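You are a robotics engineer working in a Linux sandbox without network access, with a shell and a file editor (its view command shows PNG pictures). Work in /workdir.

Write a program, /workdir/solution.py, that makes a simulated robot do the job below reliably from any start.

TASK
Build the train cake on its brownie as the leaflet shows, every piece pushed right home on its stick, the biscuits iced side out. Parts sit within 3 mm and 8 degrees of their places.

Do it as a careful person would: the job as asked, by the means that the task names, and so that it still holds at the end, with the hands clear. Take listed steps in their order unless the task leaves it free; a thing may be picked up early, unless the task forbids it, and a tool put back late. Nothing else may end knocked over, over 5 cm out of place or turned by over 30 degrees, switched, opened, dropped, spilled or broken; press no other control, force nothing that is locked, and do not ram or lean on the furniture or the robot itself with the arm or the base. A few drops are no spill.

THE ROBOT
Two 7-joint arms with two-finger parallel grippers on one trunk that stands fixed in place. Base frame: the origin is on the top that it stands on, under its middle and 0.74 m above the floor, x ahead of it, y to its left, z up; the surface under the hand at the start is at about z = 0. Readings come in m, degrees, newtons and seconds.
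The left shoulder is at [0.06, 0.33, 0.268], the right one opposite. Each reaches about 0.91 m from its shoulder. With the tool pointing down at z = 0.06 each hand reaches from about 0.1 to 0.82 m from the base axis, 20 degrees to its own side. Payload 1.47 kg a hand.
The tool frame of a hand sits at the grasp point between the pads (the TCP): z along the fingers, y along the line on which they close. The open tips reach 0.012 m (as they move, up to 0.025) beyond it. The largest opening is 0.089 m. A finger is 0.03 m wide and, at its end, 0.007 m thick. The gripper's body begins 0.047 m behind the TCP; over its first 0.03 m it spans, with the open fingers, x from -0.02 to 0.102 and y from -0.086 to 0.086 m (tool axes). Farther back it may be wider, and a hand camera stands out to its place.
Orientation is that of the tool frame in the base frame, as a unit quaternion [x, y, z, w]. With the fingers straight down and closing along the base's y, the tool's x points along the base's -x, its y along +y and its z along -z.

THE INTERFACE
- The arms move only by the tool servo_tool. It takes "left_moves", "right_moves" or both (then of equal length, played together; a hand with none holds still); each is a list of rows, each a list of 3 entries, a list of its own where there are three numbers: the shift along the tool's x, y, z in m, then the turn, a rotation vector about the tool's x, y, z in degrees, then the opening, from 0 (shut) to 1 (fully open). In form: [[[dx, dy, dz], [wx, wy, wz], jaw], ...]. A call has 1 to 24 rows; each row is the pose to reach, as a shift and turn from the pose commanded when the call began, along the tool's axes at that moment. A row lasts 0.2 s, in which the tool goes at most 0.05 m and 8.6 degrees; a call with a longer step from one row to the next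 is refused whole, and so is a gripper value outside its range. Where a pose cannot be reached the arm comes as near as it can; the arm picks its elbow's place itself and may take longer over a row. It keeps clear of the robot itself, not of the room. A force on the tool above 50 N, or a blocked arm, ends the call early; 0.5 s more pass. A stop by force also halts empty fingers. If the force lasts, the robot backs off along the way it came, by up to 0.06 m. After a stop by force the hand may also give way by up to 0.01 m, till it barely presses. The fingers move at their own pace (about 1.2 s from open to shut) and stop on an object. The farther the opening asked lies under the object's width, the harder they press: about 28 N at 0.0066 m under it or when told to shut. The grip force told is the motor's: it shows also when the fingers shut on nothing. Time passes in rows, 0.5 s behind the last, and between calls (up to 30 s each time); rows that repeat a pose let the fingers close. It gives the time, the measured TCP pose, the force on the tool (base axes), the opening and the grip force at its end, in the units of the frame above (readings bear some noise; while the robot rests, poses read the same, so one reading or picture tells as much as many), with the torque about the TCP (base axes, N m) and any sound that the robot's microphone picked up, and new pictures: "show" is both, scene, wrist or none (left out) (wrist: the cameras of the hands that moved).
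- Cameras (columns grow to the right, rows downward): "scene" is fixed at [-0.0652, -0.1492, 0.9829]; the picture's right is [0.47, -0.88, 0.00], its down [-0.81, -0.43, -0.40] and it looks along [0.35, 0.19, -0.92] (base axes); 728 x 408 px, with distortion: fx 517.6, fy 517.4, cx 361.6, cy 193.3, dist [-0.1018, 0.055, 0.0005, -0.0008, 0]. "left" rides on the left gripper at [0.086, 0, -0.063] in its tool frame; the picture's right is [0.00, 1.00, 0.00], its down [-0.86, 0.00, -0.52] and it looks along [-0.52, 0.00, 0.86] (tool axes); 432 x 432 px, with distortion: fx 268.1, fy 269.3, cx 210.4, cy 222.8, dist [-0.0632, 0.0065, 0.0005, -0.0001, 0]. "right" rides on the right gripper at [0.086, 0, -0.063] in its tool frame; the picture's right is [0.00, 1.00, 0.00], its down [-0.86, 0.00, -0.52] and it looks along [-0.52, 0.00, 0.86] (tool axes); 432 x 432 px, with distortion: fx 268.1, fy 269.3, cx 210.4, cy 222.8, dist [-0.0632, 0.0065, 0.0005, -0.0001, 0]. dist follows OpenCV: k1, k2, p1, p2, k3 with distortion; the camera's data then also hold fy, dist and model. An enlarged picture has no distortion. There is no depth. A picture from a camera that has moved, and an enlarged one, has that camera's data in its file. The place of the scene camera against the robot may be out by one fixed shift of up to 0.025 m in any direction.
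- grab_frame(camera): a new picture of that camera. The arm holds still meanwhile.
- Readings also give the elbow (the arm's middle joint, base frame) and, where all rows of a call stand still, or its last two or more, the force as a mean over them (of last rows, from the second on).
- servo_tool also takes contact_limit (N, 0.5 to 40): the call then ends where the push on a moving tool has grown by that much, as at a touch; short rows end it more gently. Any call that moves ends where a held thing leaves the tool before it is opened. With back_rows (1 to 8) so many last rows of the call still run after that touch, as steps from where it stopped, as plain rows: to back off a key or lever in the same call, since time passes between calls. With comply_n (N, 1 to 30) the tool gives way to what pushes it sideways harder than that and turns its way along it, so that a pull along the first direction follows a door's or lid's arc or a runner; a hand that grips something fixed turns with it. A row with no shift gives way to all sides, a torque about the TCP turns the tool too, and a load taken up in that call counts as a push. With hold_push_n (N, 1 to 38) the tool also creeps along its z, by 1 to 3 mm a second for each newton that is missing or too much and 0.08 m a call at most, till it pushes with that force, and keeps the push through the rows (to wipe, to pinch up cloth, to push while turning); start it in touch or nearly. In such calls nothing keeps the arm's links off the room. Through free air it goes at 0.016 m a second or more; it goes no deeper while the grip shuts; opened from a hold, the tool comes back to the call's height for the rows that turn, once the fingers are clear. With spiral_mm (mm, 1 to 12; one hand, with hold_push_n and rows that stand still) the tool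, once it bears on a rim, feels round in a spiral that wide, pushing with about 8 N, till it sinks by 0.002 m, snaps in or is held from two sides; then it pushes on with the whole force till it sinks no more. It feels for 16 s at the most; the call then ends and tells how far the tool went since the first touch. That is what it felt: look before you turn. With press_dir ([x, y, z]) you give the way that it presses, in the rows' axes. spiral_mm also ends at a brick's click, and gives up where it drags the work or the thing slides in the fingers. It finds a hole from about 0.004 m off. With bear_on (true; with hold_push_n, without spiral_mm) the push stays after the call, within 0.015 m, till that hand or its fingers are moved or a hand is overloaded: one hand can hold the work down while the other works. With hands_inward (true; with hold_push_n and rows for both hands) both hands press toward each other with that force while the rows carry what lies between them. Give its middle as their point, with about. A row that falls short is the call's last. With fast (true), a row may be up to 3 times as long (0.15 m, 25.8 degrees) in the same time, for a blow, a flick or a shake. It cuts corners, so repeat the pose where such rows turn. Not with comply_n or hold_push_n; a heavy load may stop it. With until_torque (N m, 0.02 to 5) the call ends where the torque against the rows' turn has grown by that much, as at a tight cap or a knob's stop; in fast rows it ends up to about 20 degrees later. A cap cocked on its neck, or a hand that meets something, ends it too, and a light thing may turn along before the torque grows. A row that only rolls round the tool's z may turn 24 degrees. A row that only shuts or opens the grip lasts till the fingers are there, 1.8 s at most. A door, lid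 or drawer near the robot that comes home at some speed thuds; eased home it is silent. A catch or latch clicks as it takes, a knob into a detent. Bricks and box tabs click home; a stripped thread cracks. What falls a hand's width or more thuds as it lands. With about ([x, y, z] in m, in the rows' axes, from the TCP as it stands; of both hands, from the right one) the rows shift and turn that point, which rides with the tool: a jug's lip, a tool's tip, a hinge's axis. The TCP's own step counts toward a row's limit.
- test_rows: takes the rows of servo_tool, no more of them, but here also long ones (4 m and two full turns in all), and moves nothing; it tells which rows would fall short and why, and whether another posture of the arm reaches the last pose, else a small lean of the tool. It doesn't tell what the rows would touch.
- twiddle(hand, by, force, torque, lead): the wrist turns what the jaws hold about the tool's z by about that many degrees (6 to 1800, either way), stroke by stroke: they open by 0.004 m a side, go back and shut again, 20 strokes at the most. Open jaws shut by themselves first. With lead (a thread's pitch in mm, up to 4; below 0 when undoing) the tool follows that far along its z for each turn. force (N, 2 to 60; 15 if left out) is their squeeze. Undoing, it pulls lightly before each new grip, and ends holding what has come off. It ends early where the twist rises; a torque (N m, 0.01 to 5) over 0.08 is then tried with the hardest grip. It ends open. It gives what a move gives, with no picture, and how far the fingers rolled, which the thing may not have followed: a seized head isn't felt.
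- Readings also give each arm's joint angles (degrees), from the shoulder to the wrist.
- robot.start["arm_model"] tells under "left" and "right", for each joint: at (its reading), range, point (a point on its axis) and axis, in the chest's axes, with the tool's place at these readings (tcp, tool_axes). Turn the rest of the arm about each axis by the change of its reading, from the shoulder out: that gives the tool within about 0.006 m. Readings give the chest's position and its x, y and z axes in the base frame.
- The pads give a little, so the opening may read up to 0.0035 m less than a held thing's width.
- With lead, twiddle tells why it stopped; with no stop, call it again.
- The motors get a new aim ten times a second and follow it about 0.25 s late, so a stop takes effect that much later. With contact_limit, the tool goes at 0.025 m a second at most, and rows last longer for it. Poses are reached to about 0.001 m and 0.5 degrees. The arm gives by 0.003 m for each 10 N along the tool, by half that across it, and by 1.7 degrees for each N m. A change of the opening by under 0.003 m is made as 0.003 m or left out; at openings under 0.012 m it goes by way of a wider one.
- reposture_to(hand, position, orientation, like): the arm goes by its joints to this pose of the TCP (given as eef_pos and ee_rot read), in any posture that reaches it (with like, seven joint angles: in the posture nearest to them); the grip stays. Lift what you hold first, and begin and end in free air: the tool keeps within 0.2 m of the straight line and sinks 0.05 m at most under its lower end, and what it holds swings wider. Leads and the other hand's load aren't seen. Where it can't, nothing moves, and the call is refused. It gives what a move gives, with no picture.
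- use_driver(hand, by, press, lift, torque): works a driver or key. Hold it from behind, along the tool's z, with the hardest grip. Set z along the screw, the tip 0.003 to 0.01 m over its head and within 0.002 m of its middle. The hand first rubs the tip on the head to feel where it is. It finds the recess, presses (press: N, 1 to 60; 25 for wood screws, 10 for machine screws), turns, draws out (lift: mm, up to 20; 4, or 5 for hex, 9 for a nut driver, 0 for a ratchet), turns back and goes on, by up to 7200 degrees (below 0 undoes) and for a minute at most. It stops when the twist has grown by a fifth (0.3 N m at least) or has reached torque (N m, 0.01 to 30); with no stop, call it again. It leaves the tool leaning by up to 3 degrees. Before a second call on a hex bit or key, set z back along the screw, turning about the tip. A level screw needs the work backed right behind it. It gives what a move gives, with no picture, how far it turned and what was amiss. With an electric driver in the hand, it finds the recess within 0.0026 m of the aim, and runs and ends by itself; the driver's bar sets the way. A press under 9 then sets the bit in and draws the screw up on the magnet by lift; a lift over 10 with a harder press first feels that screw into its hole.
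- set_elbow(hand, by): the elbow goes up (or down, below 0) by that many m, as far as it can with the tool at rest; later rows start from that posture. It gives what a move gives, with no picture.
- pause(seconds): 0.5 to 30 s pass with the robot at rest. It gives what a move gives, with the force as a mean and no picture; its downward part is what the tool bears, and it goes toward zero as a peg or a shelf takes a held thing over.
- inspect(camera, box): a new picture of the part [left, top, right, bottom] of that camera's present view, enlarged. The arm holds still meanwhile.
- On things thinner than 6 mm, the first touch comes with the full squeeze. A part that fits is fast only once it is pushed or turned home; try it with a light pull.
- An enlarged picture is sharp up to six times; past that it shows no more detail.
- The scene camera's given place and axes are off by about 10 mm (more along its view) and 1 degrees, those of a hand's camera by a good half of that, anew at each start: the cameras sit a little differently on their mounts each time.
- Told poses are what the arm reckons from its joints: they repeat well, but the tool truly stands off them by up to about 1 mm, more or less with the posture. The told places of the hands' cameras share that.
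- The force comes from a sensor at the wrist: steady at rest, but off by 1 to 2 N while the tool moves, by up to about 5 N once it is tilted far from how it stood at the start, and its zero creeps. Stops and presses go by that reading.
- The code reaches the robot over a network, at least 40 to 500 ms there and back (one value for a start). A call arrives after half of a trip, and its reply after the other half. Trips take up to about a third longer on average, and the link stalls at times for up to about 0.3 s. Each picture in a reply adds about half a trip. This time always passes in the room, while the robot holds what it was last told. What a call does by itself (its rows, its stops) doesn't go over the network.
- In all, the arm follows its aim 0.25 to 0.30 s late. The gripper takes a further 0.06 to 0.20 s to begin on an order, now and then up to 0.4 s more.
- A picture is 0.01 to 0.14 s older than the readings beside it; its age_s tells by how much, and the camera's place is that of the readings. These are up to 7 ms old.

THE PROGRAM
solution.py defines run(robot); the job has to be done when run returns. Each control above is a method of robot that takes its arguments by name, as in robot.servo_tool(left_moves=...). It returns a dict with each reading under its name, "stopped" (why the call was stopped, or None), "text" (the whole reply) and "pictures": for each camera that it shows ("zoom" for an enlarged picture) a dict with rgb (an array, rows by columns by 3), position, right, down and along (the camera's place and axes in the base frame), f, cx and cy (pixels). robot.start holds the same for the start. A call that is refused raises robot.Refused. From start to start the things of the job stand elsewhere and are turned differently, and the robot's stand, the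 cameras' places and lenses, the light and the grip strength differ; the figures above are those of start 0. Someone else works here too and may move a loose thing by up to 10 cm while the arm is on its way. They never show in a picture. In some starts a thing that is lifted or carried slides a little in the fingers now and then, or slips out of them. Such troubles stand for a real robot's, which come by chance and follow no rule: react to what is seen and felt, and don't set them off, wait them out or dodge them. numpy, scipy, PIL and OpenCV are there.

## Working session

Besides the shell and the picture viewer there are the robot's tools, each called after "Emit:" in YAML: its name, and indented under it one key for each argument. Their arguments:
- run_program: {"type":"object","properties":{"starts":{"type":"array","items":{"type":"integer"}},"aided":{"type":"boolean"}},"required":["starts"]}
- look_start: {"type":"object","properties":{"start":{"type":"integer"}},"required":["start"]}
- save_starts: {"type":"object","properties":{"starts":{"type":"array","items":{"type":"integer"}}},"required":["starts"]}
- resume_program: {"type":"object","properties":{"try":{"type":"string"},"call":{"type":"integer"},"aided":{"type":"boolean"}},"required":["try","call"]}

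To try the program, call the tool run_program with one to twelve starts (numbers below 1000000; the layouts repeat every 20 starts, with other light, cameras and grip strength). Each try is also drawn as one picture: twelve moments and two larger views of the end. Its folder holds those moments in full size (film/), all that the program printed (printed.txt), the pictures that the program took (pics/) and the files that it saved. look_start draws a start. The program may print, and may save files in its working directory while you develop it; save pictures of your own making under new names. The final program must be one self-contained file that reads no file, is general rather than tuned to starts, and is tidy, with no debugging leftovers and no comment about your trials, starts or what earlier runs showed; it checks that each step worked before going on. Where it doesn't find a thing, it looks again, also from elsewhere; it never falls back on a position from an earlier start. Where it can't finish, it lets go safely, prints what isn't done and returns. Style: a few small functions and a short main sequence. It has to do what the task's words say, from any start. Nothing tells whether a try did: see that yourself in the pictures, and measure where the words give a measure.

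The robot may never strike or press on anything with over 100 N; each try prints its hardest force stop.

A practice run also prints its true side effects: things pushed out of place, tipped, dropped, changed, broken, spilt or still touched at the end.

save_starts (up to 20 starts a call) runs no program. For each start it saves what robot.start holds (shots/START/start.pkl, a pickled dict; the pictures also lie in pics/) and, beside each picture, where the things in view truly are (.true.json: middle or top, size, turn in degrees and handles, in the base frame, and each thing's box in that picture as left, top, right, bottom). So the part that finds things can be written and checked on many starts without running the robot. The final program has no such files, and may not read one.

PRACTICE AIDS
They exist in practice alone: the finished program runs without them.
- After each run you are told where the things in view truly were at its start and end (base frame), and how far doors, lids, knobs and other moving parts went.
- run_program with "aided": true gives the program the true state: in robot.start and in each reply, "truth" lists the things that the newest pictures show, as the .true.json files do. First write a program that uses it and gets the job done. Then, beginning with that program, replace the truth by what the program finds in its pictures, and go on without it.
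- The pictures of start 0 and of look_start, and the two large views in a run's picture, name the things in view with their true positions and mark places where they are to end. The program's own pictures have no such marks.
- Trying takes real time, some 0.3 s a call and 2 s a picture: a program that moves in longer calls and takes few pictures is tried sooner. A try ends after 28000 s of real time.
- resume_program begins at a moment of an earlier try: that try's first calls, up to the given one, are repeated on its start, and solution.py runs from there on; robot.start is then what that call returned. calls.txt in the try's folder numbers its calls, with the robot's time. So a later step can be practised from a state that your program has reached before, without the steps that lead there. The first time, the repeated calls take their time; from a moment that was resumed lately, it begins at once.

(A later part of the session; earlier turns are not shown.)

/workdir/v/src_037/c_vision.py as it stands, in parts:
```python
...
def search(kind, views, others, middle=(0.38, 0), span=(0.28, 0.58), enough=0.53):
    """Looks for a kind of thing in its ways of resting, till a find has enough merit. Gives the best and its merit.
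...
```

```bash
cd /workdir && ls runs/037_start77 | head -30; grep -n "large wheel\|=====" runs/037_start77/log.txt | head -60; cat gr.py; cat x_grip.py
```

```text
calls.txt
d001.jpg
d002.jpg
d003.jpg
d004.jpg
d005.jpg
d006.jpg
d007.jpg
d008.jpg
d009.jpg
d010.jpg
d011.jpg
d012.jpg
d013.jpg
d014.jpg
d015.jpg
d016.jpg
d017.jpg
d018.jpg
d019.jpg
d020.jpg
d021.jpg
d022.jpg
d023.jpg
d024.jpg
d025.jpg
d026.jpg
d027.jpg
d028.jpg
d029.jpg
9: 142 found large wheel 0.64 @[235.2 -284.9 43.3]
11: 177 found large wheel 0.57 @[229.4 215.9 44.2]
21: 386 ===== front right wheel 50.50 90.80
26: 422   confirm large wheel 0.73 @[228.6 217.9 43.7] d<[-0.9 1.9 -0.5] [-0.0 -1.1 0.4]>
59: 471 ===== rear right wheel 179.40 124.70
61: 481   recheck large wheel 0.71 @[229.8 217.4 43.2] d<[0.4 1.5 -1.0] [-0.0 -1.7 0.5]>
64: 482   confirm large wheel 0.48 @[230.0 217.4 42.9] d<[0.2 -0.0 -0.3] [-0.0 -0.3 -0.7]>
68: 490   confirm large wheel 0.94 @[229.9 217.2 43.7] d<[0.1 -0.2 0.5] [0.0 0.0 -0.0]>
69: 493   confirm large wheel 0.87 @[230.1 217.5 44.1] d<[0.3 0.1 0.9] [-0.0 -0.0 0.0]>
97: 549 ===== front left wheel 236.30 124.70
102: 571   confirm large wheel 0.76 @[234.8 -284.5 42.6] d<[-0.4 0.4 -0.7] [0.1 -0.5 -0.4]>
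137: 634 ===== rear left wheel 243.80 302.90
142: 646   recheck large wheel 0.59 @[235.5 -284.4 43.1] d<[-0.4 0.4 -0.2] [1.9 0.3 179.6]>
145: 646   confirm large wheel 0.49 @[236.3 -284.3 43.1] d<[0.9 0.1 -0.0] [0.0 -0.1 0.3]>
150: 653   confirm large wheel 0.68 @[235.9 -284.2 43.4] d<[0.4 0.2 0.3] [0.1 -1.0 -0.0]>
151: 655   confirm large wheel 0.72 @[236.0 -284.7 43.2] d<[0.5 -0.3 0.1] [0.2 -1.1 0.0]>
180: 709 ===== right buffer 243.80 360.40
217: 792 ===== left buffer 429.30 367.40
257: 882 ===== boiler 436.60 506.90
294:1071 ===== boiler door 716.30 655.30
333:1163 ===== cab 723.10 784.00
371:1247 ===== roof 723.10 842.00
407:1336 ===== dome 723.10 902.10
444:1411 ===== funnel 723.10 965.20
532:1587 ===== right buffer 1112.20 1121.10
import glob,re,sys
for f in sorted(glob.glob('runs/0[23]*_start*/log.txt')):
    step=None;D={}
    for l in open(f):
        t=l[5:].split()
        if not t: continue
        if t[0]=='=====': step=' '.join(t[1:-2])
        if step in('boiler','cab'):
            if t[0]=='grip': D.setdefault(step,[]).append('%s:%s/%s'%(t[1][:-1],t[2][:-1],t[3][:-1]))
            if t[0]=='in' and step in D: D[step].append('(%s)'%t[-1][:-1])
    if D: print(f[5:-8].replace('_start',' '),' | '.join(k[0]+' '+' '.join(v[:9]) for k,v in D.items()))

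def run(robot):
    import random
    scene = Scene(robot)
    scene.survey([BOILER, CAB, LARGE, LARGE])
    rnd = random.Random(1)
    def sample(arm):
        return '%.1f/%.1f' % (arm.get('opening') * 1e3, arm.get('grasp_force'))
    def trial(arm, piece, width):
        home = arm.aim
        for name, asks in PROTOCOL:
            for k in range(5):
                arm.set_jaw(width + 11 * MM)
                arm.move(pose([0, 0, rnd.uniform(0, 1.5) * MM]) @ home @ shift(rnd.uniform(-1.5, 1.5), rnd.uniform(-1, 1), 0))
                out = []
                for under in asks:
                    t = arm.read['time']; arm.set_jaw(width - under * MM); out.append('[%.1f] %.1fs %s' % (width / MM - under, arm.read['time'] - t, sample(arm)))
                    if under > 0:
                        for _ in range(2):
                            arm.rest(); out.append(sample(arm))
                note('EXP', piece.kind.name, arm.side, name, *out)
        arm.set_jaw(width + 11 * MM)
        raise Trouble('next')
    global grip
    grip = trial
    PROTOCOL = [('a', [5]), ('b', [7]), ('c', [-2, 7]), ('d', [9]), ('e', [3.4, 6.6])]
    for kind in (CAB, BOILER):
        piece = next(t for t in scene.loose if t.kind is kind)
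        scene.locate(piece)
        if plan := choose(scene, taking(scene, piece)):
            piece.T = plan.places[0]
            with contextlib.suppress(Trouble):
                take(scene, plan.arm, piece, plan.grasp)
```

```bash
cd /workdir && sed -n 137,180p runs/037_start77/log.txt | cut -c1-220; sed -n 495,560p runs/037_start77/log.txt | cut -c1-200; cat m.py; cat rp.py
```

```text
 634 ===== rear left wheel 243.80 302.90
 645       flips 0.59 0.52 0.00
 646       flips 0.55 0.54 0.00
 646       flips 0.46 0.46 0.07
 646       flips 0.56 0.53 0.77
 646   recheck large wheel 0.59 @[235.5 -284.4 43.1] d<[-0.4 0.4 -0.2] [1.9 0.3 179.6]>
 646   confirm brownie 0.76 @[313.9 -27.1 69.2] d<[0.1 -1.5 0.7] [-0.7 -0.0 0.1]>
 646   confirm cab 0.64 @[411.1 -159.3 41.5] d<[0.8 1.6 -0.7] [0.2 0.0 0.3]>
 646   confirm large wheel 0.49 @[236.3 -284.3 43.1] d<[0.9 0.1 -0.0] [0.0 -0.1 0.3]>
 646   confirm roof 0.61 @[326.8 -269.8 18.2] d<[0.2 -0.1 -0.8] [-0.6 1.0 -0.2]>
 646   confirm chocolate biscuit 0.59 @[321.2 -352.4 40.1] d<[-0.8 -0.4 -0.3] [0.0 -0.1 2.7]>
 646   confirm ring sweet 0.48 @[246.6 -364.1 34.8] d<[-0.8 -0.3 -0.1] [0.0 -0.0 0.3]>
 649 plan right 4.65 grasp 0.81 strain [0.4 2.6] crowd [0.0 0.8] checks 161 <[244.3 -280.3 52.9] az 9 lean 15 to 95> <[379.6 -73.8 50.9] az -86 lean 30 to 4>
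 653   confirm large wheel 0.68 @[235.9 -284.2 43.4] d<[0.4 0.2 0.3] [0.1 -1.0 -0.0]>
 655   confirm large wheel 0.72 @[236.0 -284.7 43.2] d<[0.5 -0.3 0.1] [0.2 -1.1 0.0]>
     (d025)
 662   grip 4.50 55.80 20.80
 666   in hand 0.68 6 @[-10.3 0.5 10.4] d<[-0.0 0.5 0.1] [0.0 -0.2 -0.3]> 20.80
     (d026)
 667 plan right 3.39 grasp 0 strain [2.6] crowd [0.7] checks 6 <[380.1 -74.8 50.8] az -86 lean 30 to 4>
 674   confirm brownie 0.89 @[313.5 -26.3 69.0] d<[0.0 -0.6 0.5] [-0.6 -0.3 0.1]>
 678   in hand 0.68 6 @[-10.2 0.2 10.4] d<[0.0 -0.2 -0.0] [-0.0 0.9 -0.2]> 21.00
     (d027)
 679   base 0.82 @[313.6 -27.5 69.2] d<[-0.0 -1.4 0.8] [-0.2 -0.2 0.0]>
     (d028)
 683   in hand 0.67 6 @[-10.2 0.2 10.4] d<[0.0 -0.1 -0.0] [-0.0 -0.7 0.3]> 21.00
     (d029)
 684   base 0.80 @[313.4 -27.1 68.6] d<[-0.2 0.2 -0.6] [-0.2 -0.0 0.0]>
     (d030)
 688     out 18.30 push 0.01 side [0.2 0.0 -0.1] g 21.60 [0.1 0.2 0.2]
 689     out 15.30 push -0.18 side [0.2 0.0 0.2] g 21.40 [-0.2 0.2 -0.1]
 691     out 12.30 push -0.18 side [0.3 0.0 0.0] g 21.40 [-0.1 -0.0 -0.0]
 692     out 9.30 push -0.39 side [0.1 0.0 0.1] g 21.50 [-0.1 0.1 -0.3]
 694     out 3.00 push -0.06 side [0.5 0.0 0.3] g 21.00 [-0.2 -0.1 -0.3]
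 696     out 1.50 push -0.48 side [0.2 0.0 0.2] g 21.60 [-0.6 0.7 -0.2]
 698     out 0.00 push -0.40 side [0.0 0.0 0.4] g 20.80 [-0.0 0.0 -0.4]
 700     out -1.50 push 0.43 side [0.4 0.0 0.3] g 21.30 [-0.1 -0.2 0.6]
 703     out -3 push 2.94 side [0.4 0.0 0.8] g 21.10 [0.3 -0.9 0.3]
 703   felt to -3
 708   base 0.81 @[313.6 -25.9 69.3] d<[0.2 0.9 0.7] [-0.2 0.0 0.4]>
     (d031)
 708   seated rear left wheel 0.73 5 <[0.2 0.4 0.2] [-0.5 0.0 0.0]>
     (d032)
 709 ===== right buffer 243.80 360.40
1533     out 5 push -0.10 side [-0.2 -0.0 0.0] g 4.20 [-0.4 0.2 0.4]
1534     out 3 push -0.00 side [0.0 0.1 0.0] g 4.70 [-0.1 0.2 0.2]
1536     out 1.50 push -0.10 side [0.0 0.2 0.0] g 4.00 [-0.1 0.3 -0.2]
1539     out 0.00 push 0.60 side [-0.2 0.0 0.0] g 4.50 [-0.3 0.1 0.1]
1544     out -1.50 push 1.20 side [-0.1 -0.1 -0.0] g 4.70 [-0.2 -0.0 -0.0]
1550     out -3 push 1.90 side [-0.3 -0.4 -0.0] g 4.90 [-0.0 -0.2 0.3]
1550   felt to -3
1557   base 0.90 @[281.2 -27.0 81.1] d<[-0.3 1.7 0.9] [-0.0 0.3 0.7]>
     (d101)
1558   seated funnel 0.92 1 <[-0.2 0.2 -0.1] [0.3 0.2 0.0]>
     (d102)
1575   base 0.59 @[313.7 -25.4 68.7] d<[-1.2 0.7 0.2] [0.1 0.4 0.8]>
     (d103)
1576   seated front right wheel 0.54 5 <[0.2 0.5 0.2] [1.1 -1.1 -0.0]>
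     (d104)
1577   seated rear right wheel 0.52 5 <[0.1 0.4 -0.1] [0.5 -0.3 -0.0]>
     (d105)
1578   seated front left wheel 0.59 5 <[-0.3 0.1 -0.3] [0.3 -1.5 0.0]>
     (d106)
1579   seated rear left wheel 0.49 5 <[-0.4 -0.2 0.8] [1.0 -0.3 0.0]>
     (d107)
1580   seated right buffer 0.47 5 <[0.4 -0.9 2.1] [2.1 -1.5 -0.0]>
     (d108)
1580   seated left buffer 0.64 5 <[0.9 1.4 -0.5] [1.1 -0.3 0.0]>
     (d109)
1582   seated boiler 0.68 5 <[-0.2 -0.4 -0.1] [-0.0 -0.7 0.4]>
     (d110)
1583   seated boiler door 0.35 5 <[-0.0 -0.2 -0.3] [-1.2 -0.9 0.0]>
     (d111)
1585   seated cab 0.55 5 <[-0.6 -0.1 -0.3] [-0.4 0.2 -0.1]>
     (d112)
1586   seated roof 0.58 5 <[0.3 0.9 0.4] [-0.1 -0.0 -0.9]>
     (d113)
1587   seated dome 0.61 5 <[0.1 0.0 0.8] [-1.0 1.5 0.0]>
     (d114)
1587   seated funnel 0.60 5 <[0.5 0.6 0.6] [-1.1 -0.8 0.0]>
     (d115)
1587 ===== right buffer 1112.20 1121.10
1592   base 0.82 @[314.2 -26.1 69.4] d<[0.7 -1.1 0.7] [-0.4 -0.1 -0.8]>
     (d116)
1593   seated right buffer 0.89 1 <[0.1 0.2 0.6] [-0.9 -1.3 -0.0]>
     (d117)
import sys,cv2,numpy as np
d=sys.argv[1];ids=sys.argv[2:]
ims=[cv2.resize(cv2.imread(f'runs/{d}/d{int(i):03d}.jpg'),(500,500)) for i in ids]
for im,i in zip(ims,ids): cv2.putText(im,i,(5,25),0,.8,(0,0,255),2)
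c=min(3,len(ims))
while len(ims)%c: ims.append(ims[0]*0)
cv2.imwrite('v/m.jpg',np.vstack([np.hstack(ims[i:i+c]) for i in range(0,len(ims),c)]))
"""views from a run's pics folder"""
from dev import *
import os,re
def pic(f):
    d=json.load(open(f[:-4]+'.json'));d['rgb']=cv2.imread(f)[...,::-1].copy();return d
class Run:
    def __init__(s,run):
        s.dir=f'/workdir/runs/{run}';s.n=int(run.split('start')[1]);s.files=sorted(glob.glob(s.dir+'/pics/*.png'),key=lambda f:int(os.path.basename(f).split('_')[0]))
        st=pickle.load(open(f'/workdir/shots/{s.n%20}/start.pkl','rb'))
        class R: start=st
        s.mount={k:Arm(R,k).mount for k in('left','right')}
        f=s.dir+'/eyes.pkl'
        if os.path.exists(f): s.eye,s.bal=pickle.load(open(f,'rb'));return
        s.eye,s.bal={},{};C=[t for t in true_things(s.n) if t.kind is CHASSIS][0]
        for side in s.mount:
            fs=[x for x in s.files if x.endswith(side+'.png')][1:6];s.bal[side]=white_balance(pic(fs[0]));s.eye[side]=np.eye(4)
            V=[s.view(x,side) for x in fs]
            c,q=fit(C,V,[],(20,20,2,.5,.5,10),(10,8,8,6,5,4,3,2,1.5,1,.7),calibrate=True);s.eye[side]=inv(V[0].told)@V[0].T;print(side,q,s.eye[side][:3,3]*1e3)
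        pickle.dump((s.eye,s.bal),open(f,'wb'))
    def view(s,f,side,w=.0888):
        p=pic(f);T=camera_pose(p)@inv(s.mount[side]);v=View(p,s.eye[side],s.bal[side],[Thing(hand_shape(w),T)]);v.tool=T;v.name=os.path.basename(f);return v
    def zooms(s,point,far=.3):
        """zoom pictures centred on a point"""
        out=[]
        for f in s.files:
            if 'zoom' in f:
                p=json.load(open(f[:-4]+'.json'));x=apply(inv(camera_pose(p)),point)
                if 0<x[2]<far and np.hypot(p['cx']+p['f']*x[0]/x[2]-216,p['cy']+p['f']*x[1]/x[2]-216)<70 and p['f']/x[2]>4500: out.append(f)
        return out
```

```bash
cd /workdir && grep -h "flips" runs/03[4-7]_start*/log.txt | wc -l; python3 - <<'E'
import glob,re
for f in sorted(glob.glob('runs/03[0-7]_start*/log.txt')):
    L=open(f).read().split('\n')
    for i,l in enumerate(L):
        if 'recheck' in l:
            m=re.search(r'\] \[(\S+) (\S+) (\S+)\]>',l)
            if m and ('wheel' in l or 'biscuit' in l or 'boiler' in l or 'cab' in l or 'roof' in l):
                import numpy as np
                r=np.linalg.norm([float(x) for x in m.groups()])
                if r>60: print(f[5:-8], l[:120], '|', [x[10:] for x in L[max(0,i-6):i] if 'flips' in x])
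E
```

```text
724
034_start31 1606   recheck roof 0.10 @[335.0 -163.5 19.3] d<[-3.2 10.5 1.7] [2.9 -2.3 94.2]> | []
034_start37  976   recheck boiler 0.87 @[329.6 226.4 32.9] d<[0.3 0.1 0.0] [-0.1 1.1 -179.5]> | [' flips 0.88 0.87 -0.02']
034_start37 1000   recheck boiler 0.88 @[329.6 226.5 32.9] d<[0.0 0.1 -0.2] [0.7 4.0 -179.6]> | [' flips 0.88 0.87 -0.02', ' flips 0.76 0.75 0.47', ' flips 0.90 0.88 -0.02']
034_start37 1159   recheck boiler 0.78 @[329.3 225.8 32.7] d<[-0.2 -1.5 0.7] [-1.2 -6.5 -179.6]> | [' flips 0.80 0.78 0.00', ' flips 0.64 0.62 0.49', ' flips 0.80 0.78 -0.05']
034_start38 1097   recheck cab 0.86 @[316.6 -378.1 41.5] d<[-1.5 -50.2 -0.2] [0.5 -0.2 -179.1]> | [' flips 0.86 0.54 0.73']
034_start46 1002   recheck boiler 0.78 @[374.9 195.3 32.2] d<[-3.8 4.8 2.1] [0.5 0.3 113.7]> | [' flips 0.78 0.77 0.18']
035_start40  969   recheck boiler 0.85 @[275.6 355.3 33.5] d<[-0.2 0.2 0.2] [1.2 0.9 179.6]> | [' flips 0.85 0.83 0.59']
035_start44  933   recheck boiler 0.86 @[402.6 245.9 33.4] d<[0.1 -0.3 -0.2] [-2.5 -0.5 179.9]> | [' flips 0.86 0.83 0.66']
035_start54 1361   recheck cab 0.60 @[360.0 -175.2 41.3] d<[4.6 0.3 -0.1] [-0.5 -0.2 -179.7]> | [' flips 0.60 0.37 0.61', ' flips 0.59 0.37 0.60', ' flips 0.60 0.36 0.61']
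035_start54 1386   recheck cab 0.56 @[360.0 -175.4 41.0] d<[0.4 -0.3 -0.3] [5.7 -0.0 -178.6]> | [' flips 0.54 0.35 0.57', ' flips 0.56 0.39 0.54', ' flips 0.53 0.35 0.47']
035_start54 1440   recheck cab 0.60 @[359.7 -175.0 41.2] d<[4.4 0.3 -0.0] [0.5 -0.1 179.7]> | [' flips 0.60 0.39 0.60', ' flips 0.60 0.39 0.60', ' flips 0.60 0.38 0.60']
035_start54 1468   recheck cab 0.59 @[360.0 -175.1 41.5] d<[0.4 -0.2 0.3] [4.6 0.3 -179.3]> | [' flips 0.58 0.35 0.58', ' flips 0.59 0.36 0.59', ' flips 0.53 0.35 0.50']
035_start57  881   recheck boiler 0.87 @[380.8 215.2 32.9] d<[50.3 -11.6 0.1] [-0.6 -2.3 179.7]> | [' flips 0.39 0.36 0.33', ' flips 0.87 0.85 0.02']
035_start57  904   recheck boiler 0.87 @[380.7 215.2 33.2] d<[0.3 0.2 0.4] [0.6 2.7 -180.0]> | [' flips 0.39 0.36 0.33', ' flips 0.87 0.85 0.02', ' flips 0.68 0.67 0.26', ' flips 0.87 0.86 0.00']
035_start68 1446   recheck roof 0.84 @[333.6 -334.0 18.6] d<[-9.5 -20.6 1.6] [-0.4 0.3 90.7]> | [' flips 0.48 0.21 0.10', ' flips 0.84 0.28 0.75']
035_start68 1494   recheck roof 0.87 @[339.5 -333.9 18.7] d<[6.9 0.1 1.7] [-0.1 0.1 94.2]> | [' flips 0.87 0.25 0.74']
036_start37  470   recheck boiler 0.87 @[329.4 226.5 33.1] d<[-0.1 0.2 0.4] [-0.3 -0.2 -179.3]> | [' flips 0.88 0.87 -0.10']
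037_start50 1072   recheck boiler 0.90 @[363.8 136.2 32.1] d<[-8.9 2.8 2.1] [-0.1 -1.1 162.0]> | [' flips 0.90 0.89 0.00']
037_start53 1030   recheck boiler 0.89 @[276.1 253.5 32.6] d<[-0.3 -0.0 -0.1] [-0.1 0.7 179.6]> | [' flips 0.89 0.89 0.00']
037_start53 1055   recheck boiler 0.89 @[276.2 253.5 32.7] d<[0.3 -0.0 0.7] [0.3 0.4 179.6]> | [' flips 0.89 0.89 0.00', ' flips 0.76 0.74 0.60', ' flips 0.89 0.89 0.00']
037_start58  886   recheck boiler 0.85 @[391.4 86.9 32.0] d<[0.1 0.0 -0.2] [0.4 1.8 179.7]> | [' flips 0.85 0.84 0.00']
037_start58  960   recheck boiler 0.88 @[395.8 85.9 32.2] d<[11.8 -3.5 2.2] [-0.2 0.1 161.2]> | [' flips 0.88 0.88 0.27']
037_start58 1003   recheck boiler 0.86 @[403.9 83.5 31.8] d<[15.4 -5.2 1.9] [-0.8 -0.4 159.9]> | [' flips 0.86 0.85 0.25']
037_start58 1045   recheck boiler 0.87 @[416.6 75.9 32.0] d<[19.8 -10.1 2.0] [-0.5 -0.1 156.8]> | [' flips 0.43 0.41 0.38', ' flips 0.87 0.86 0.15']
037_start58 1219   recheck boiler 0.85 @[435.1 65.2 33.2] d<[25.2 -12.9 2.1] [12.2 2.7 156.0]> | [' flips 0.85 0.85 -0.43']
037_start63  936   recheck boiler 0.87 @[339.8 161.0 32.5] d<[8.0 -1.8 2.5] [0.1 -0.3 177.2]> | [' flips 0.87 0.86 0.13']
037_start63 1017   recheck boiler 0.86 @[343.1 161.0 32.6] d<[10.5 -1.0 2.6] [0.2 1.0 176.9]> | [' flips 0.86 0.85 0.25']
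037_start63 1344   recheck boiler 0.83 @[349.1 225.9 34.7] d<[0.4 0.2 -0.1] [0.2 0.7 180.0]> | [' flips 0.81 0.80 -0.12', ' flips 0.71 0.71 -0.04', ' flips 0.83 0.82 0.04']
037_start63 1435   recheck boiler 0.81 @[349.1 226.1 34.9] d<[0.3 0.3 0.1] [0.2 1.0 179.8]> | [' flips 0.71 0.71 -0.04', ' flips 0.83 0.82 0.04', ' flips 0.81 0.79 0.54']
037_start63 1500   recheck boiler 0.83 @[349.0 223.0 34.6] d<[0.2 -0.4 0.1] [0.1 -0.0 179.8]> | [' flips 0.83 0.82 0.00', ' flips 0.71 0.70 0.04', ' flips 0.83 0.83 0.00']
037_start63 1590   recheck boiler 0.80 @[349.0 223.2 34.9] d<[0.2 -0.2 0.4] [0.0 0.3 179.8]> | [' flips 0.71 0.70 0.04', ' flips 0.83 0.83 0.00', ' flips 0.80 0.79 0.54']
037_start63 1631   recheck boiler 0.81 @[347.7 221.1 34.9] d<[7.2 -1.3 4.9] [-0.1 0.1 -173.1]> | [' flips 0.81 0.81 -0.13']
037_start63 1660   recheck boiler 0.79 @[347.6 221.2 34.7] d<[0.5 -0.1 0.1] [0.6 0.8 179.8]> | [' flips 0.81 0.81 -0.13', ' flips 0.71 0.71 0.06', ' flips 0.80 0.79 -0.15']
037_start74 1463   recheck boiler 0.77 @[363.5 170.0 34.8] d<[-0.1 0.6 0.4] [-2.1 -0.1 177.6]> | [' flips 0.63 0.63 -0.14', ' flips 0.80 0.80 0.00', ' flips 0.78 0.77 -0.36']
037_start74 1870   recheck boiler 0.80 @[264.2 137.0 34.0] d<[-0.7 0.0 0.0] [-2.0 -2.5 -179.9]> | [' flips 0.72 0.71 0.42', ' flips 0.80 0.80 -0.12']
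037_start74 2006   recheck boiler 0.75 @[470.3 320.7 26.2] d<[-3.8 0.2 -3.1] [-1.7 0.1 179.8]> | [' flips 0.75 0.74 0.54']
037_start74 2046   recheck boiler 0.76 @[471.1 331.4 26.1] d<[0.6 18.2 -3.9] [0.5 -0.3 -86.7]> | [' flips 0.76 0.75 0.49']
037_start74 2080   recheck boiler 0.76 @[471.2 319.5 26.2] d<[0.0 -7.3 -3.8] [0.6 -0.4 -86.5]> | [' flips 0.76 0.74 0.56']
037_start77  646   recheck large wheel 0.59 @[235.5 -284.4 43.1] d<[-0.4 0.4 -0.2] [1.9 0.3 179.6]> | [' flips 0.59 0.52 0.00', ' flips 0.55 0.54 0.00', ' flips 0.46 0.46 0.07', ' flips 0.56 0.53 0.77']
037_start77  895   recheck boiler 0.86 @[330.1 226.2 32.2] d<[-0.4 0.4 -1.1] [-0.2 1.8 -179.8]> | [' flips 0.87 0.86 -0.01']
037_start77  918   recheck boiler 0.87 @[330.1 226.1 32.2] d<[0.3 -0.3 -0.1] [-0.9 -3.1 -179.9]> | [' flips 0.87 0.86 -0.01', ' flips 0.72 0.71 0.53', ' flips 0.87 0.87 -0.01']
```

```bash
cd /workdir && python3 gr.py | cut -c1-230; grep -h EXP runs/036_start*/log.txt | grep boiler | cut -c6-170
```

```text
023 0 b -:57.2/0.0 0.2:54.0/0.1 3.4:50.1/1.5 6.6:48.0/2.7 (2.1) (1.4) (2.8) | c -:54.9/0.1 0.2:52.0/1.2 3.4:47.6/1.8 6.6:45.6/2.8 (1.8) (2.7) (2.4)
024 1 b 3.4:51.2/0.8 6.6:48.5/2.7 (2.0) (1.6) (2.6) | c 3.4:48.8/1.5 6.6:45.5/2.7 (2.0) (2.3) (2.6)
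024 10 b 3.4:51.2/0.6 6.6:46.4/3.1 (2.7) (2.1) (2.7) | c 3.4:49.2/1.2 6.6:47.6/4.7 (1.9) (2.1) (2.3)
024 2 b 3.4:51.1/0.9 6.6:47.2/2.5 (3.1) (2.3) (2.6) | c 3.4:49.3/1.5 6.6:45.4/2.7 (2.5) (3.0) (3.3)
024 3 b 3.4:51.2/0.5 6.6:48.0/2.5 (2.1) (1.5) (2.0) | c 3.4:50.1/1.5 6.6:46.0/2.1 9.8:43.6/4.4 (3.5) (4.2) (3.9)
024 4 b 3.4:50.8/1.5 6.6:48.7/2.3 9.8:45.9/5.5 (4.8) (4.7) (4.6) | c 3.4:49.3/2.0 6.6:45.9/3.0 (1.9) (1.8) (2.6)
024 5 b 3.4:51.2/1.2 6.6:48.0/2.6 (2.0) (1.7) (2.4) | c 3.4:48.8/1.7 6.6:46.1/3.8 (3.1) (3.1) (2.6)
024 6 b 3.4:51.1/0.5 6.6:48.0/2.4 9.8:45.6/4.1 (3.9) (3.6) (3.1) | c 3.4:48.7/1.0 6.6:46.1/2.7 (2.7) (2.5) (2.9)
024 7 b 3.4:51.3/0.8 6.6:47.9/2.9 (2.0) (2.4) (2.0) | c 3.4:49.0/1.6 6.6:46.0/2.6 (2.1) (2.6) (2.7)
024 8 b 3.4:50.0/1.9 6.6:48.8/2.6 (1.6) (1.9) (2.4)
024 9 b 3.4:51.2/1.3 6.6:48.8/3.3 (2.1) (2.0) (2.0) | c 3.4:48.8/1.3 6.6:46.7/1.8 9.8:43.5/4.6 (3.9) (4.0) (4.0)
026 45 b 3.4:50.8/1.4 6.6:48.5/3.4 (3.1) (2.6) (3.0) | c 3.4:49.6/1.4 6.6:45.6/2.6 (2.9) (2.3) (2.7)
026 8 b 3.4:51.2/1.4 6.6:47.6/3.7 (3.1) (3.1) (2.6) | c 3.4:49.6/1.4 6.6:45.2/2.7 (2.4) (1.9) (1.9)
034 31 b 3.4:51.3/1.4 6.6:48.1/2.4 9.8:45.5/4.2 (4.0) (3.7) (4.1) (3.9) (4.7) | c 3.4:48.8/2.3 6.6:46.0/3.2 (2.3) (2.7) (3.2)
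034 32 b 3.4:51.3/1.6 6.6:48.0/1.7 9.8:45.6/3.7 (4.0) (3.5) (3.6) | c 3.4:49.2/1.6 6.6:45.9/2.6 (2.6) (1.9) (2.4)
034 33 b 3.4:51.1/0.9 6.6:48.4/2.3 9.8:46.4/4.8 (5.2) (4.7) (4.6) | c 3.4:48.8/1.2 6.6:46.8/2.9 (2.7) (2.9) (2.4)
034 34 b 3.4:51.3/1.0 6.6:48.0/2.5 (2.4) (2.5) (1.8) | c 3.4:49.3/1.5 6.6:46.0/3.1 (2.5) (2.4) (2.3)
034 35 b 3.4:51.3/0.6 6.6:47.3/2.4 9.8:43.2/3.9 (4.5) (4.1) (3.6) | c 3.4:49.0/1.6 6.6:44.9/3.9 (3.7) (3.7) (3.7)
034 36 b 3.4:50.8/0.9 6.6:48.0/2.4 9.8:45.6/3.1 (3.4) (3.2) (3.8) | c 3.4:49.2/1.9 6.6:46.0/2.8 (2.1) (2.8) (2.6)
034 37 b 3.4:51.2/1.4 6.6:47.3/2.1 9.8:48.5/0.1 3.4:50.3/0.3 6.6:47.3/1.0 9.8:44.4/3.0 (3.0) (2.7) (3.3) | c 3.4:47.9/1.7 6.6:46.1/3.8 (2.5) (2.3) (3.1)
034 38 b 3.4:51.3/1.6 6.6:47.9/2.4 9.8:45.9/4.9 (4.4) (3.5) (4.0) | c 3.4:49.0/1.1 6.6:44.5/3.7 (4.5) (3.7) (3.4)
034 39 b 3.4:51.2/1.2 6.6:47.9/2.0 9.8:45.9/3.7 (3.3) (2.9) (3.5) | c 3.4:48.7/1.4 6.6:46.5/3.2 (2.8) (2.6) (2.3)
034 46 b 3.4:49.3/2.3 6.6:48.6/7.6 (0.1) 3.4:51.1/0.6 6.6:46.5/2.9 (2.8) (2.4) (1.6) | c 3.4:47.9/1.9 6.6:46.5/1.5 9.8:43.0/4.1 (2.9) (3.3) (3.1)
034 48 b 3.4:50.0/2.1 6.6:44.0/0.1 9.8:44.9/4.2 (0.0) 3.4:51.2/0.7 6.6:48.8/3.8 (1.0) (1.3) (1.0) | c 3.4:48.5/1.5 6.6:45.6/1.9 9.8:43.2/3.3 (3.9) (3.5) (3.5)
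034 49 b 3.4:51.2/1.0 6.6:47.6/3.3 (2.9) (2.6) (3.0) | c 3.4:49.1/1.6 6.6:46.1/3.1 (2.4) (2.4) (2.4)
035 40 b 3.4:50.8/1.1 6.6:48.3/2.1 9.8:45.8/3.6 (3.6) (3.5) (3.7) | c 3.4:49.3/1.8 6.6:45.8/2.5 (2.6) (2.1) (2.5)
035 41 b 3.4:51.1/1.0 6.6:48.5/2.3 9.8:45.5/5.5 (3.6) (3.4) (3.8) | c 3.4:48.8/1.8 6.6:45.9/2.8 (2.4) (2.5) (2.7)
035 42 b 3.4:50.8/1.5 6.6:48.3/0.8 9.8:44.0/4.3 (3.3) (2.9) (3.3) | c 3.4:48.3/1.9 6.6:45.1/2.0 9.8:43.5/4.0 (4.0) (3.5) (3.4)
035 43 b 3.4:51.2/0.7 6.6:48.0/2.3 9.8:45.9/5.2 (4.4) (4.3) (4.2) | c 3.4:48.7/1.1 6.6:46.8/1.8 9.8:44.0/3.8 (3.5) (4.0) (4.0)
035 44 b 3.4:51.5/1.4 6.6:48.1/3.5 (3.2) (2.6) (3.0) | c 3.4:48.4/1.5 6.6:45.5/2.8 (2.2) (3.0) (2.8)
035 47 b 3.4:51.1/1.0 6.6:48.5/2.6 (2.2) (2.1) (2.1) | c 3.4:48.8/1.5 6.6:46.0/3.4 (2.7) (2.7) (2.8)
035 54 b 3.4:49.9/1.1 6.6:48.0/1.8 9.8:44.3/1.5 3.4:50.8/0.3 6.6:47.1/0.9 9.8:44.0/2.6 (2.1) (3.3) (2.4) | c 3.4:49.3/2.3 6.6:45.9/1.4 9.8:40.9/0.0
035 55 b 3.4:50.4/1.2 6.6:47.6/3.3 (3.0) (3.2) (2.5) | c 3.4:49.1/1.7 6.6:45.6/3.4 (3.6) (2.9) (3.2)
035 57 b 3.4:50.9/1.4 6.6:48.6/2.7 (2.0) (1.4) (2.3) | c 3.4:49.0/2.3 6.6:46.7/2.4 9.8:44.5/4.4 (4.4) (3.8) (4.1)
035 65 b 3.4:50.8/1.4 6.6:48.3/2.1 9.8:45.5/3.8 (3.2) (3.5) (3.2) | c 3.4:48.6/1.7 6.6:45.5/2.2 9.8:43.0/4.8 (4.6) (4.8) (4.6)
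035 68 b 3.4:50.8/1.1 6.6:48.4/1.8 9.8:46.0/3.7 (3.2) (2.9) (3.3) | c 3.4:49.6/1.2 6.6:46.4/2.7 (2.0) (1.8) (1.9)
035 69 b 3.4:51.2/1.0 6.6:47.9/2.6 (1.5) (1.6) (2.3) | c 3.4:48.8/1.8 6.6:45.6/2.8 (2.8) (2.6) (2.9)
037 50 b 4.8:50.0/1.1 4.8:49.7/1.1 (1.0) (0.0) 4.8:49.7/1.8 (0.9) (1.0) (1.5) | c 4.8:47.5/2.1 (1.9) (1.6) (0.7)
037 51 b 4.8:49.7/1.1 (0.7) (0.0)
037 52 b 4.8:50.0/1.3 (1.1) (1.1) (1.4) | c 4.8:48.1/2.3 (1.5) (1.3) (1.6)
037 53 b 4.8:49.6/1.5 (1.8) (0.9) (0.8) | c 4.8:47.6/1.9 (1.1) (1.3) (0.9)
037 56 b 4.8:49.6/1.7 (1.2) (1.0) (1.1) | c 4.8:47.9/2.3 (1.4) (1.5) (2.1)
037 58 b 4.8:49.6/0.9 (0.0) 4.8:50.0/1.3 (0.0) 4.8:49.6/0.8 4.8:49.6/1.4 (0.6) 4.8:49.6/0.8 (1.2) | c 4.8:47.6/2.1 (0.8) (1.5) (1.3)
037 59 b 4.8:48.0/2.4 (2.0) (1.8) (1.6) | c 4.8:46.0/3.8 (2.4) (2.5) (2.3)
037 63 b 4.8:49.9/0.9 4.8:49.9/0.9 4.8:49.9/0.9 (0.6) (0.0) 4.8:49.6/0.8 (0.1) 4.8:49.6/0.5 (0.1)
037 74 b 4.8:50.0/1.8 4.8:49.6/1.5 (0.9) (0.5) (0.4) (1.2) (0.8) (0.9) (1.2)
037 77 b 4.8:49.6/0.9 (0.8) (1.2) (1.0) | c 4.8:47.6/1.1 (1.5) (0.6) (1.5)
037 88 b 4.8:49.7/1.4 (1.7) (1.4) (1.8) | c 4.8:47.6/1.8 (1.5) (1.5) (0.9)
037 89 b 4.8:49.7/1.2 (1.0) (1.8) (1.4) | c 4.8:47.6/2.2 (1.6) (1.4) (1.1)
EXP boiler left a [49.0] 1.4s 49.6/1.3 49.6/1.5 49.6/1.6
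EXP boiler left a [49.0] 1.4s 49.1/2.4 49.1/1.9 49.1/1.6
EXP boiler left a [49.0] 1.6s 49.6/1.4 49.6/1.0 49.6/1.9
EXP boiler left a [49.0] 1.6s 49.1/1.4 49.1/2.1 49.1/1.8
EXP boiler left a [49.0] 1.5s 49.6/2.0 49.6/1.4 49.6/1.5
EXP boiler left b [47.0] 1.8s 47.3/2.3 47.3/3.0 47.3/2.8
EXP boiler left b [47.0] 1.6s 47.9/2.1 47.9/2.3 47.9/2.2
EXP boiler left b [47.0] 1.4s 47.9/2.6 47.9/2.3 47.9/2.8
EXP boiler left b [47.0] 1.5s 47.9/1.9 47.9/2.9 47.9/3.0
EXP boiler left b [47.0] 1.5s 47.6/3.0 47.6/2.5 47.6/2.3
EXP boiler left c [56.0] 1.4s 55.6/0.2 [47.0] 1.5s 47.6/2.8 47.6/2.6 47.6/2.6
EXP boiler left c [56.0] 1.3s 56.4/0.0 [47.0] 1.4s 47.6/2.8 47.6/2.7 47.6/2.9
EXP boiler left c [56.0] 1.4s 56.4/0.1 [47.0] 1.7s 44.0/16.2 45.6/0.1 47.6/2.3
EXP boiler left c [56.0] 1.2s 56.4/0.0 [47.0] 1.5s 47.3/2.8 47.3/1.9 47.3/1.7
EXP boiler left c [56.0] 1.2s 55.9/0.0 [47.0] 1.5s 47.9/1.7 47.9/2.4 47.9/2.0
EXP boiler left d [45.0] 1.5s 46.1/3.0 46.1/2.9 46.1/3.1
EXP boiler left d [45.0] 1.6s 46.1/2.8 46.4/3.5 46.4/3.2
EXP boiler left d [45.0] 1.7s 46.4/3.0 46.4/2.6 46.4/2.7
EXP boiler left d [45.0] 1.6s 46.4/3.1 46.4/3.0 46.4/2.7
EXP boiler left d [45.0] 2.2s 44.4/0.1 45.6/4.1 45.6/4.2
EXP boiler left e [50.6] 1.5s 50.8/0.4 50.8/0.8 50.8/0.5 [47.4] 1.3s 47.6/2.5 47.6/2.0 47.6/2.2
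EXP boiler left e [50.6] 1.5s 50.8/0.6 50.8/0.7 50.8/0.7 [47.4] 1.5s 47.6/1.6 47.6/1.5 47.6/2.6
EXP boiler left e [50.6] 1.4s 50.8/0.6 50.8/1.2 50.8/0.5 [47.4] 1.4s 47.6/1.9 47.6/1.9 47.6/2.3
EXP boiler left e [50.6] 1.4s 50.8/0.0 50.8/0.5 50.8/0.6 [47.4] 1.3s 47.6/2.1 47.6/2.2 47.6/2.1
EXP boiler left e [50.6] 1.4s 50.8/0.8 50.8/0.3 50.8/0.1 [47.4] 1.2s 47.6/2.3 47.6/1.8 47.6/2.0
EXP boiler left a [49.0] 1.5s 47.6/3.1 47.6/2.7 47.6/3.2
EXP boiler left a [49.0] 1.6s 47.9/3.3 47.9/2.7 47.9/2.9
EXP boiler left a [49.0] 1.5s 49.7/2.2 49.7/1.4 49.7/1.5
EXP boiler left a [49.0] 1.3s 49.7/1.8 49.7/2.2 49.7/2.0
EXP boiler left a [49.0] 1.5s 47.9/2.9 47.9/2.7 47.9/2.8
EXP boiler left b [47.0] 1.5s 47.9/2.7 47.9/2.9 47.9/3.3
EXP boiler left b [47.0] 1.5s 46.5/4.8 46.5/5.3 46.5/4.7
EXP boiler left b [47.0] 2.0s 50.8/0.0 56.7/0.3 46.5/3.5
EXP boiler left b [47.0] 1.5s 45.8/3.9 45.8/3.6 45.8/4.0
EXP boiler left b [47.0] 1.3s 47.6/2.5 47.6/1.5 47.6/1.8
EXP boiler left c [56.0] 1.3s 56.3/0.1 [47.0] 1.4s 45.5/3.8 45.5/3.5 45.5/3.9
EXP boiler left c [56.0] 1.2s 56.3/0.0 [47.0] 1.3s 47.6/2.0 47.6/1.7 47.6/2.2
EXP boiler left c [56.0] 1.0s 56.3/0.0 [47.0] 1.3s 45.5/3.0 45.5/3.3 45.5/3.8
EXP boiler left c [56.0] 1.3s 56.3/0.0 [47.0] 1.4s 45.5/3.6 45.5/3.6 45.5/3.6
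EXP boiler left c [56.0] 1.1s 56.3/0.0 [47.0] 1.3s 45.5/3.3 45.5/4.6 45.5/4.8
EXP boiler left d [45.0] 1.9s 49.3/2.5 47.3/10.1 44.1/4.5
EXP boiler left d [45.0] 1.5s 45.8/2.8 45.8/3.0 45.8/2.6
EXP boiler left d [45.0] 1.3s 45.8/2.7 45.8/2.2 45.8/2.7
EXP boiler left d [45.0] 1.2s 45.8/2.3 45.8/2.9 45.8/3.2
EXP boiler left d [45.0] 1.5s 45.8/2.6 45.8/2.7 45.8/2.6
EXP boiler left e [50.6] 1.2s 50.8/0.2 50.8/0.0 50.8/0.2 [47.4] 1.7s 47.6/1.0 47.6/2.0 47.6/0.9
EXP boiler left e [50.6] 1.2s 50.8/0.7 50.8/0.1 50.8/0.5 [47.4] 1.6s 47.3/1.7 47.3/2.3 47.3/1.8
EXP boiler left e [50.6] 1.3s 50.8/0.1 50.8/0.6 50.8/0.3 [47.4] 1.3s 45.8/2.6 45.8/2.0 45.8/2.2
EXP boiler left e [50.6] 1.4s 50.8/0.5 50.8/0.4 50.8/0.5 [47.4] 1.7s 50.0/4.5 47.9/1.0 47.9/0.9
EXP boiler left e [50.6] 1.2s 50.8/0.6 50.8/0.6 50.8/0.0 [47.4] 1.4s 47.6/1.1 47.6/1.3 47.6/1.4
EXP boiler left a [49.0] 1.2s 50.0/1.4 50.0/1.8 50.0/2.0
EXP boiler left a [49.0] 1.4s 50.0/2.2 50.0/1.9 50.0/2.0
EXP boiler left a [49.0] 1.3s 50.0/2.1 50.0/1.2 50.0/1.9
EXP boiler left a [49.0] 1.2s 49.6/1.7 49.6/2.0 49.6/2.1
EXP boiler left a [49.0] 1.2s 49.6/2.9 49.6/1.9 49.6/1.6
EXP boiler left b [47.0] 1.4s 44.9/15.0 47.6/2.0 47.6/3.1
EXP boiler left b [47.0] 1.2s 47.9/3.4 47.9/2.6 47.9/2.6
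EXP boiler left b [47.0] 1.5s 48.5/2.5 48.5/2.7 48.5/2.7
EXP boiler left b [47.0] 1.2s 47.3/4.1 49.1/7.8 50.0/0.1
EXP boiler left b [47.0] 1.7s 47.9/0.1 47.3/2.0 51.2/2.8
EXP boiler left c [56.0] 1.2s 55.9/0.1 [47.0] 1.2s 48.5/2.7 48.5/3.0 48.5/2.4
EXP boiler left c [56.0] 1.2s 55.9/0.1 [47.0] 1.2s 46.4/9.4 48.5/5.8 49.6/1.1
EXP boiler left c [56.0] 1.4s 56.4/0.1 [47.0] 1.2s 46.4/4.6 46.4/4.3 46.4/4.4
EXP boiler left c [56.0] 1.2s 56.4/0.4 [47.0] 1.7s 44.9/0.1 47.6/2.8 50.0/6.4
EXP boiler left c [56.0] 1.0s 56.4/0.1 [47.0] 1.2s 46.4/4.1 46.4/4.1 46.4/4.6
EXP boiler left d [45.0] 1.8s 46.4/4.3 46.4/4.9 46.4/4.7
EXP boiler left d [45.0] 1.7s 46.1/4.5 46.4/4.4 46.4/4.5
EXP boiler left d [45.0] 2.0s 46.4/4.2 46.4/4.7 46.4/4.4
EXP boiler left d [45.0] 1.7s 46.1/7.1 46.7/6.1 46.4/4.1
EXP boiler left d [45.0] 1.8s 46.4/2.5 46.1/5.2 46.4/4.4
EXP boiler left e [50.6] 1.0s 50.8/1.6 50.3/1.3 50.3/1.3 [47.4] 1.5s 50.0/0.0 47.6/2.3 47.6/2.4
EXP boiler left e [50.6] 1.2s 51.2/1.4 51.2/0.9 51.2/1.1 [47.4] 1.0s 46.1/12.3 48.8/4.7 55.9/0.5
EXP boiler left e [50.6] 1.2s 51.2/1.0 51.2/0.7 51.2/0.5 [47.4] 1.0s 45.6/14.3 47.9/4.3 50.0/5.7
EXP boiler left e [50.6] 1.2s 50.8/1.1 50.8/1.0 50.8/0.9 [47.4] 1.6s 56.8/0.0 48.8/1.7 48.8/1.7
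EXP boiler left e [50.6] 1.2s 50.8/0.9 50.8/1.1 50.8/0.5 [47.4] 1.9s 54.1/0.9 46.1/0.1 48.5/2.2
EXP boiler left a [49.0] 1.5s 49.6/2.0 49.6/2.0 49.6/2.0
EXP boiler left a [49.0] 1.5s 49.3/1.3 49.3/2.2 49.3/1.1
EXP boiler left a [49.0] 2.2s 48.0/2.5 48.4/2.5 48.4/2.9
EXP boiler left a [49.0] 1.5s 49.6/1.6 49.6/1.7 49.6/1.5
EXP boiler left a [49.0] 2.2s 49.9/6.1 48.7/1.6 48.7/1.6
EXP boiler left b [47.0] 1.7s 47.7/2.8 47.7/2.7 47.7/2.7
EXP boiler left b [47.0] 1.8s 47.7/2.5 47.7/2.9 47.7/2.6
EXP boiler left b [47.0] 1.7s 47.7/2.9 47.7/2.4 47.7/2.6
EXP boiler left b [47.0] 1.7s 47.7/1.9 47.7/2.7 47.7/2.6
EXP boiler left b [47.0] 1.7s 47.7/2.2 47.7/2.8 47.7/2.8
EXP boiler left c [56.0] 1.3s 56.4/0.1 [47.0] 1.5s 47.7/2.8 47.7/2.0 47.7/3.0
EXP boiler left c [56.0] 1.3s 56.4/0.1 [47.0] 1.5s 47.7/2.6 47.7/2.9 47.7/3.2
EXP boiler left c [56.0] 1.5s 55.5/0.0 [47.0] 1.5s 47.7/2.6 47.7/2.5 47.7/2.4
EXP boiler left c [56.0] 1.4s 56.4/0.1 [47.0] 1.5s 47.7/2.3 47.7/2.3 47.7/2.7
EXP boiler left c [56.0] 1.5s 56.4/0.1 [47.0] 1.5s 47.7/2.7 47.7/2.4 47.7/2.5
EXP boiler left d [45.0] 2.6s 46.5/5.9 45.3/2.9 45.3/2.8
EXP boiler left d [45.0] 1.6s 44.0/3.2 44.0/3.6 44.0/3.2
EXP boiler left d [45.0] 1.7s 45.9/2.4 45.9/2.3 45.9/1.2
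EXP boiler left d [45.0] 1.5s 45.6/2.7 45.9/2.1 45.9/2.2
EXP boiler left d [45.0] 1.7s 45.6/2.0 45.6/2.3 45.6/2.1
EXP boiler left e [50.6] 1.5s 50.8/0.8 50.8/0.7 50.8/0.7 [47.4] 1.5s 46.5/1.3 46.5/2.0 46.5/1.5
EXP boiler left e [50.6] 1.3s 50.5/0.5 50.5/0.6 50.5/0.9 [47.4] 1.3s 46.5/1.7 46.5/2.2 46.5/2.0
EXP boiler left e [50.6] 1.5s 50.5/0.1 50.5/0.6 50.5/0.1 [47.4] 1.5s 46.5/2.0 46.5/1.8 46.5/2.5
EXP boiler left e [50.6] 1.6s 51.2/0.0 51.2/0.1 51.2/0.3 [47.4] 1.6s 47.7/0.8 47.7/1.3 47.7/1.3
EXP boiler left e [50.6] 1.5s 50.8/0.9 50.8/0.3 50.8/0.1 [47.4] 1.3s 46.5/1.5 46.5/2.3 46.5/1.5
```

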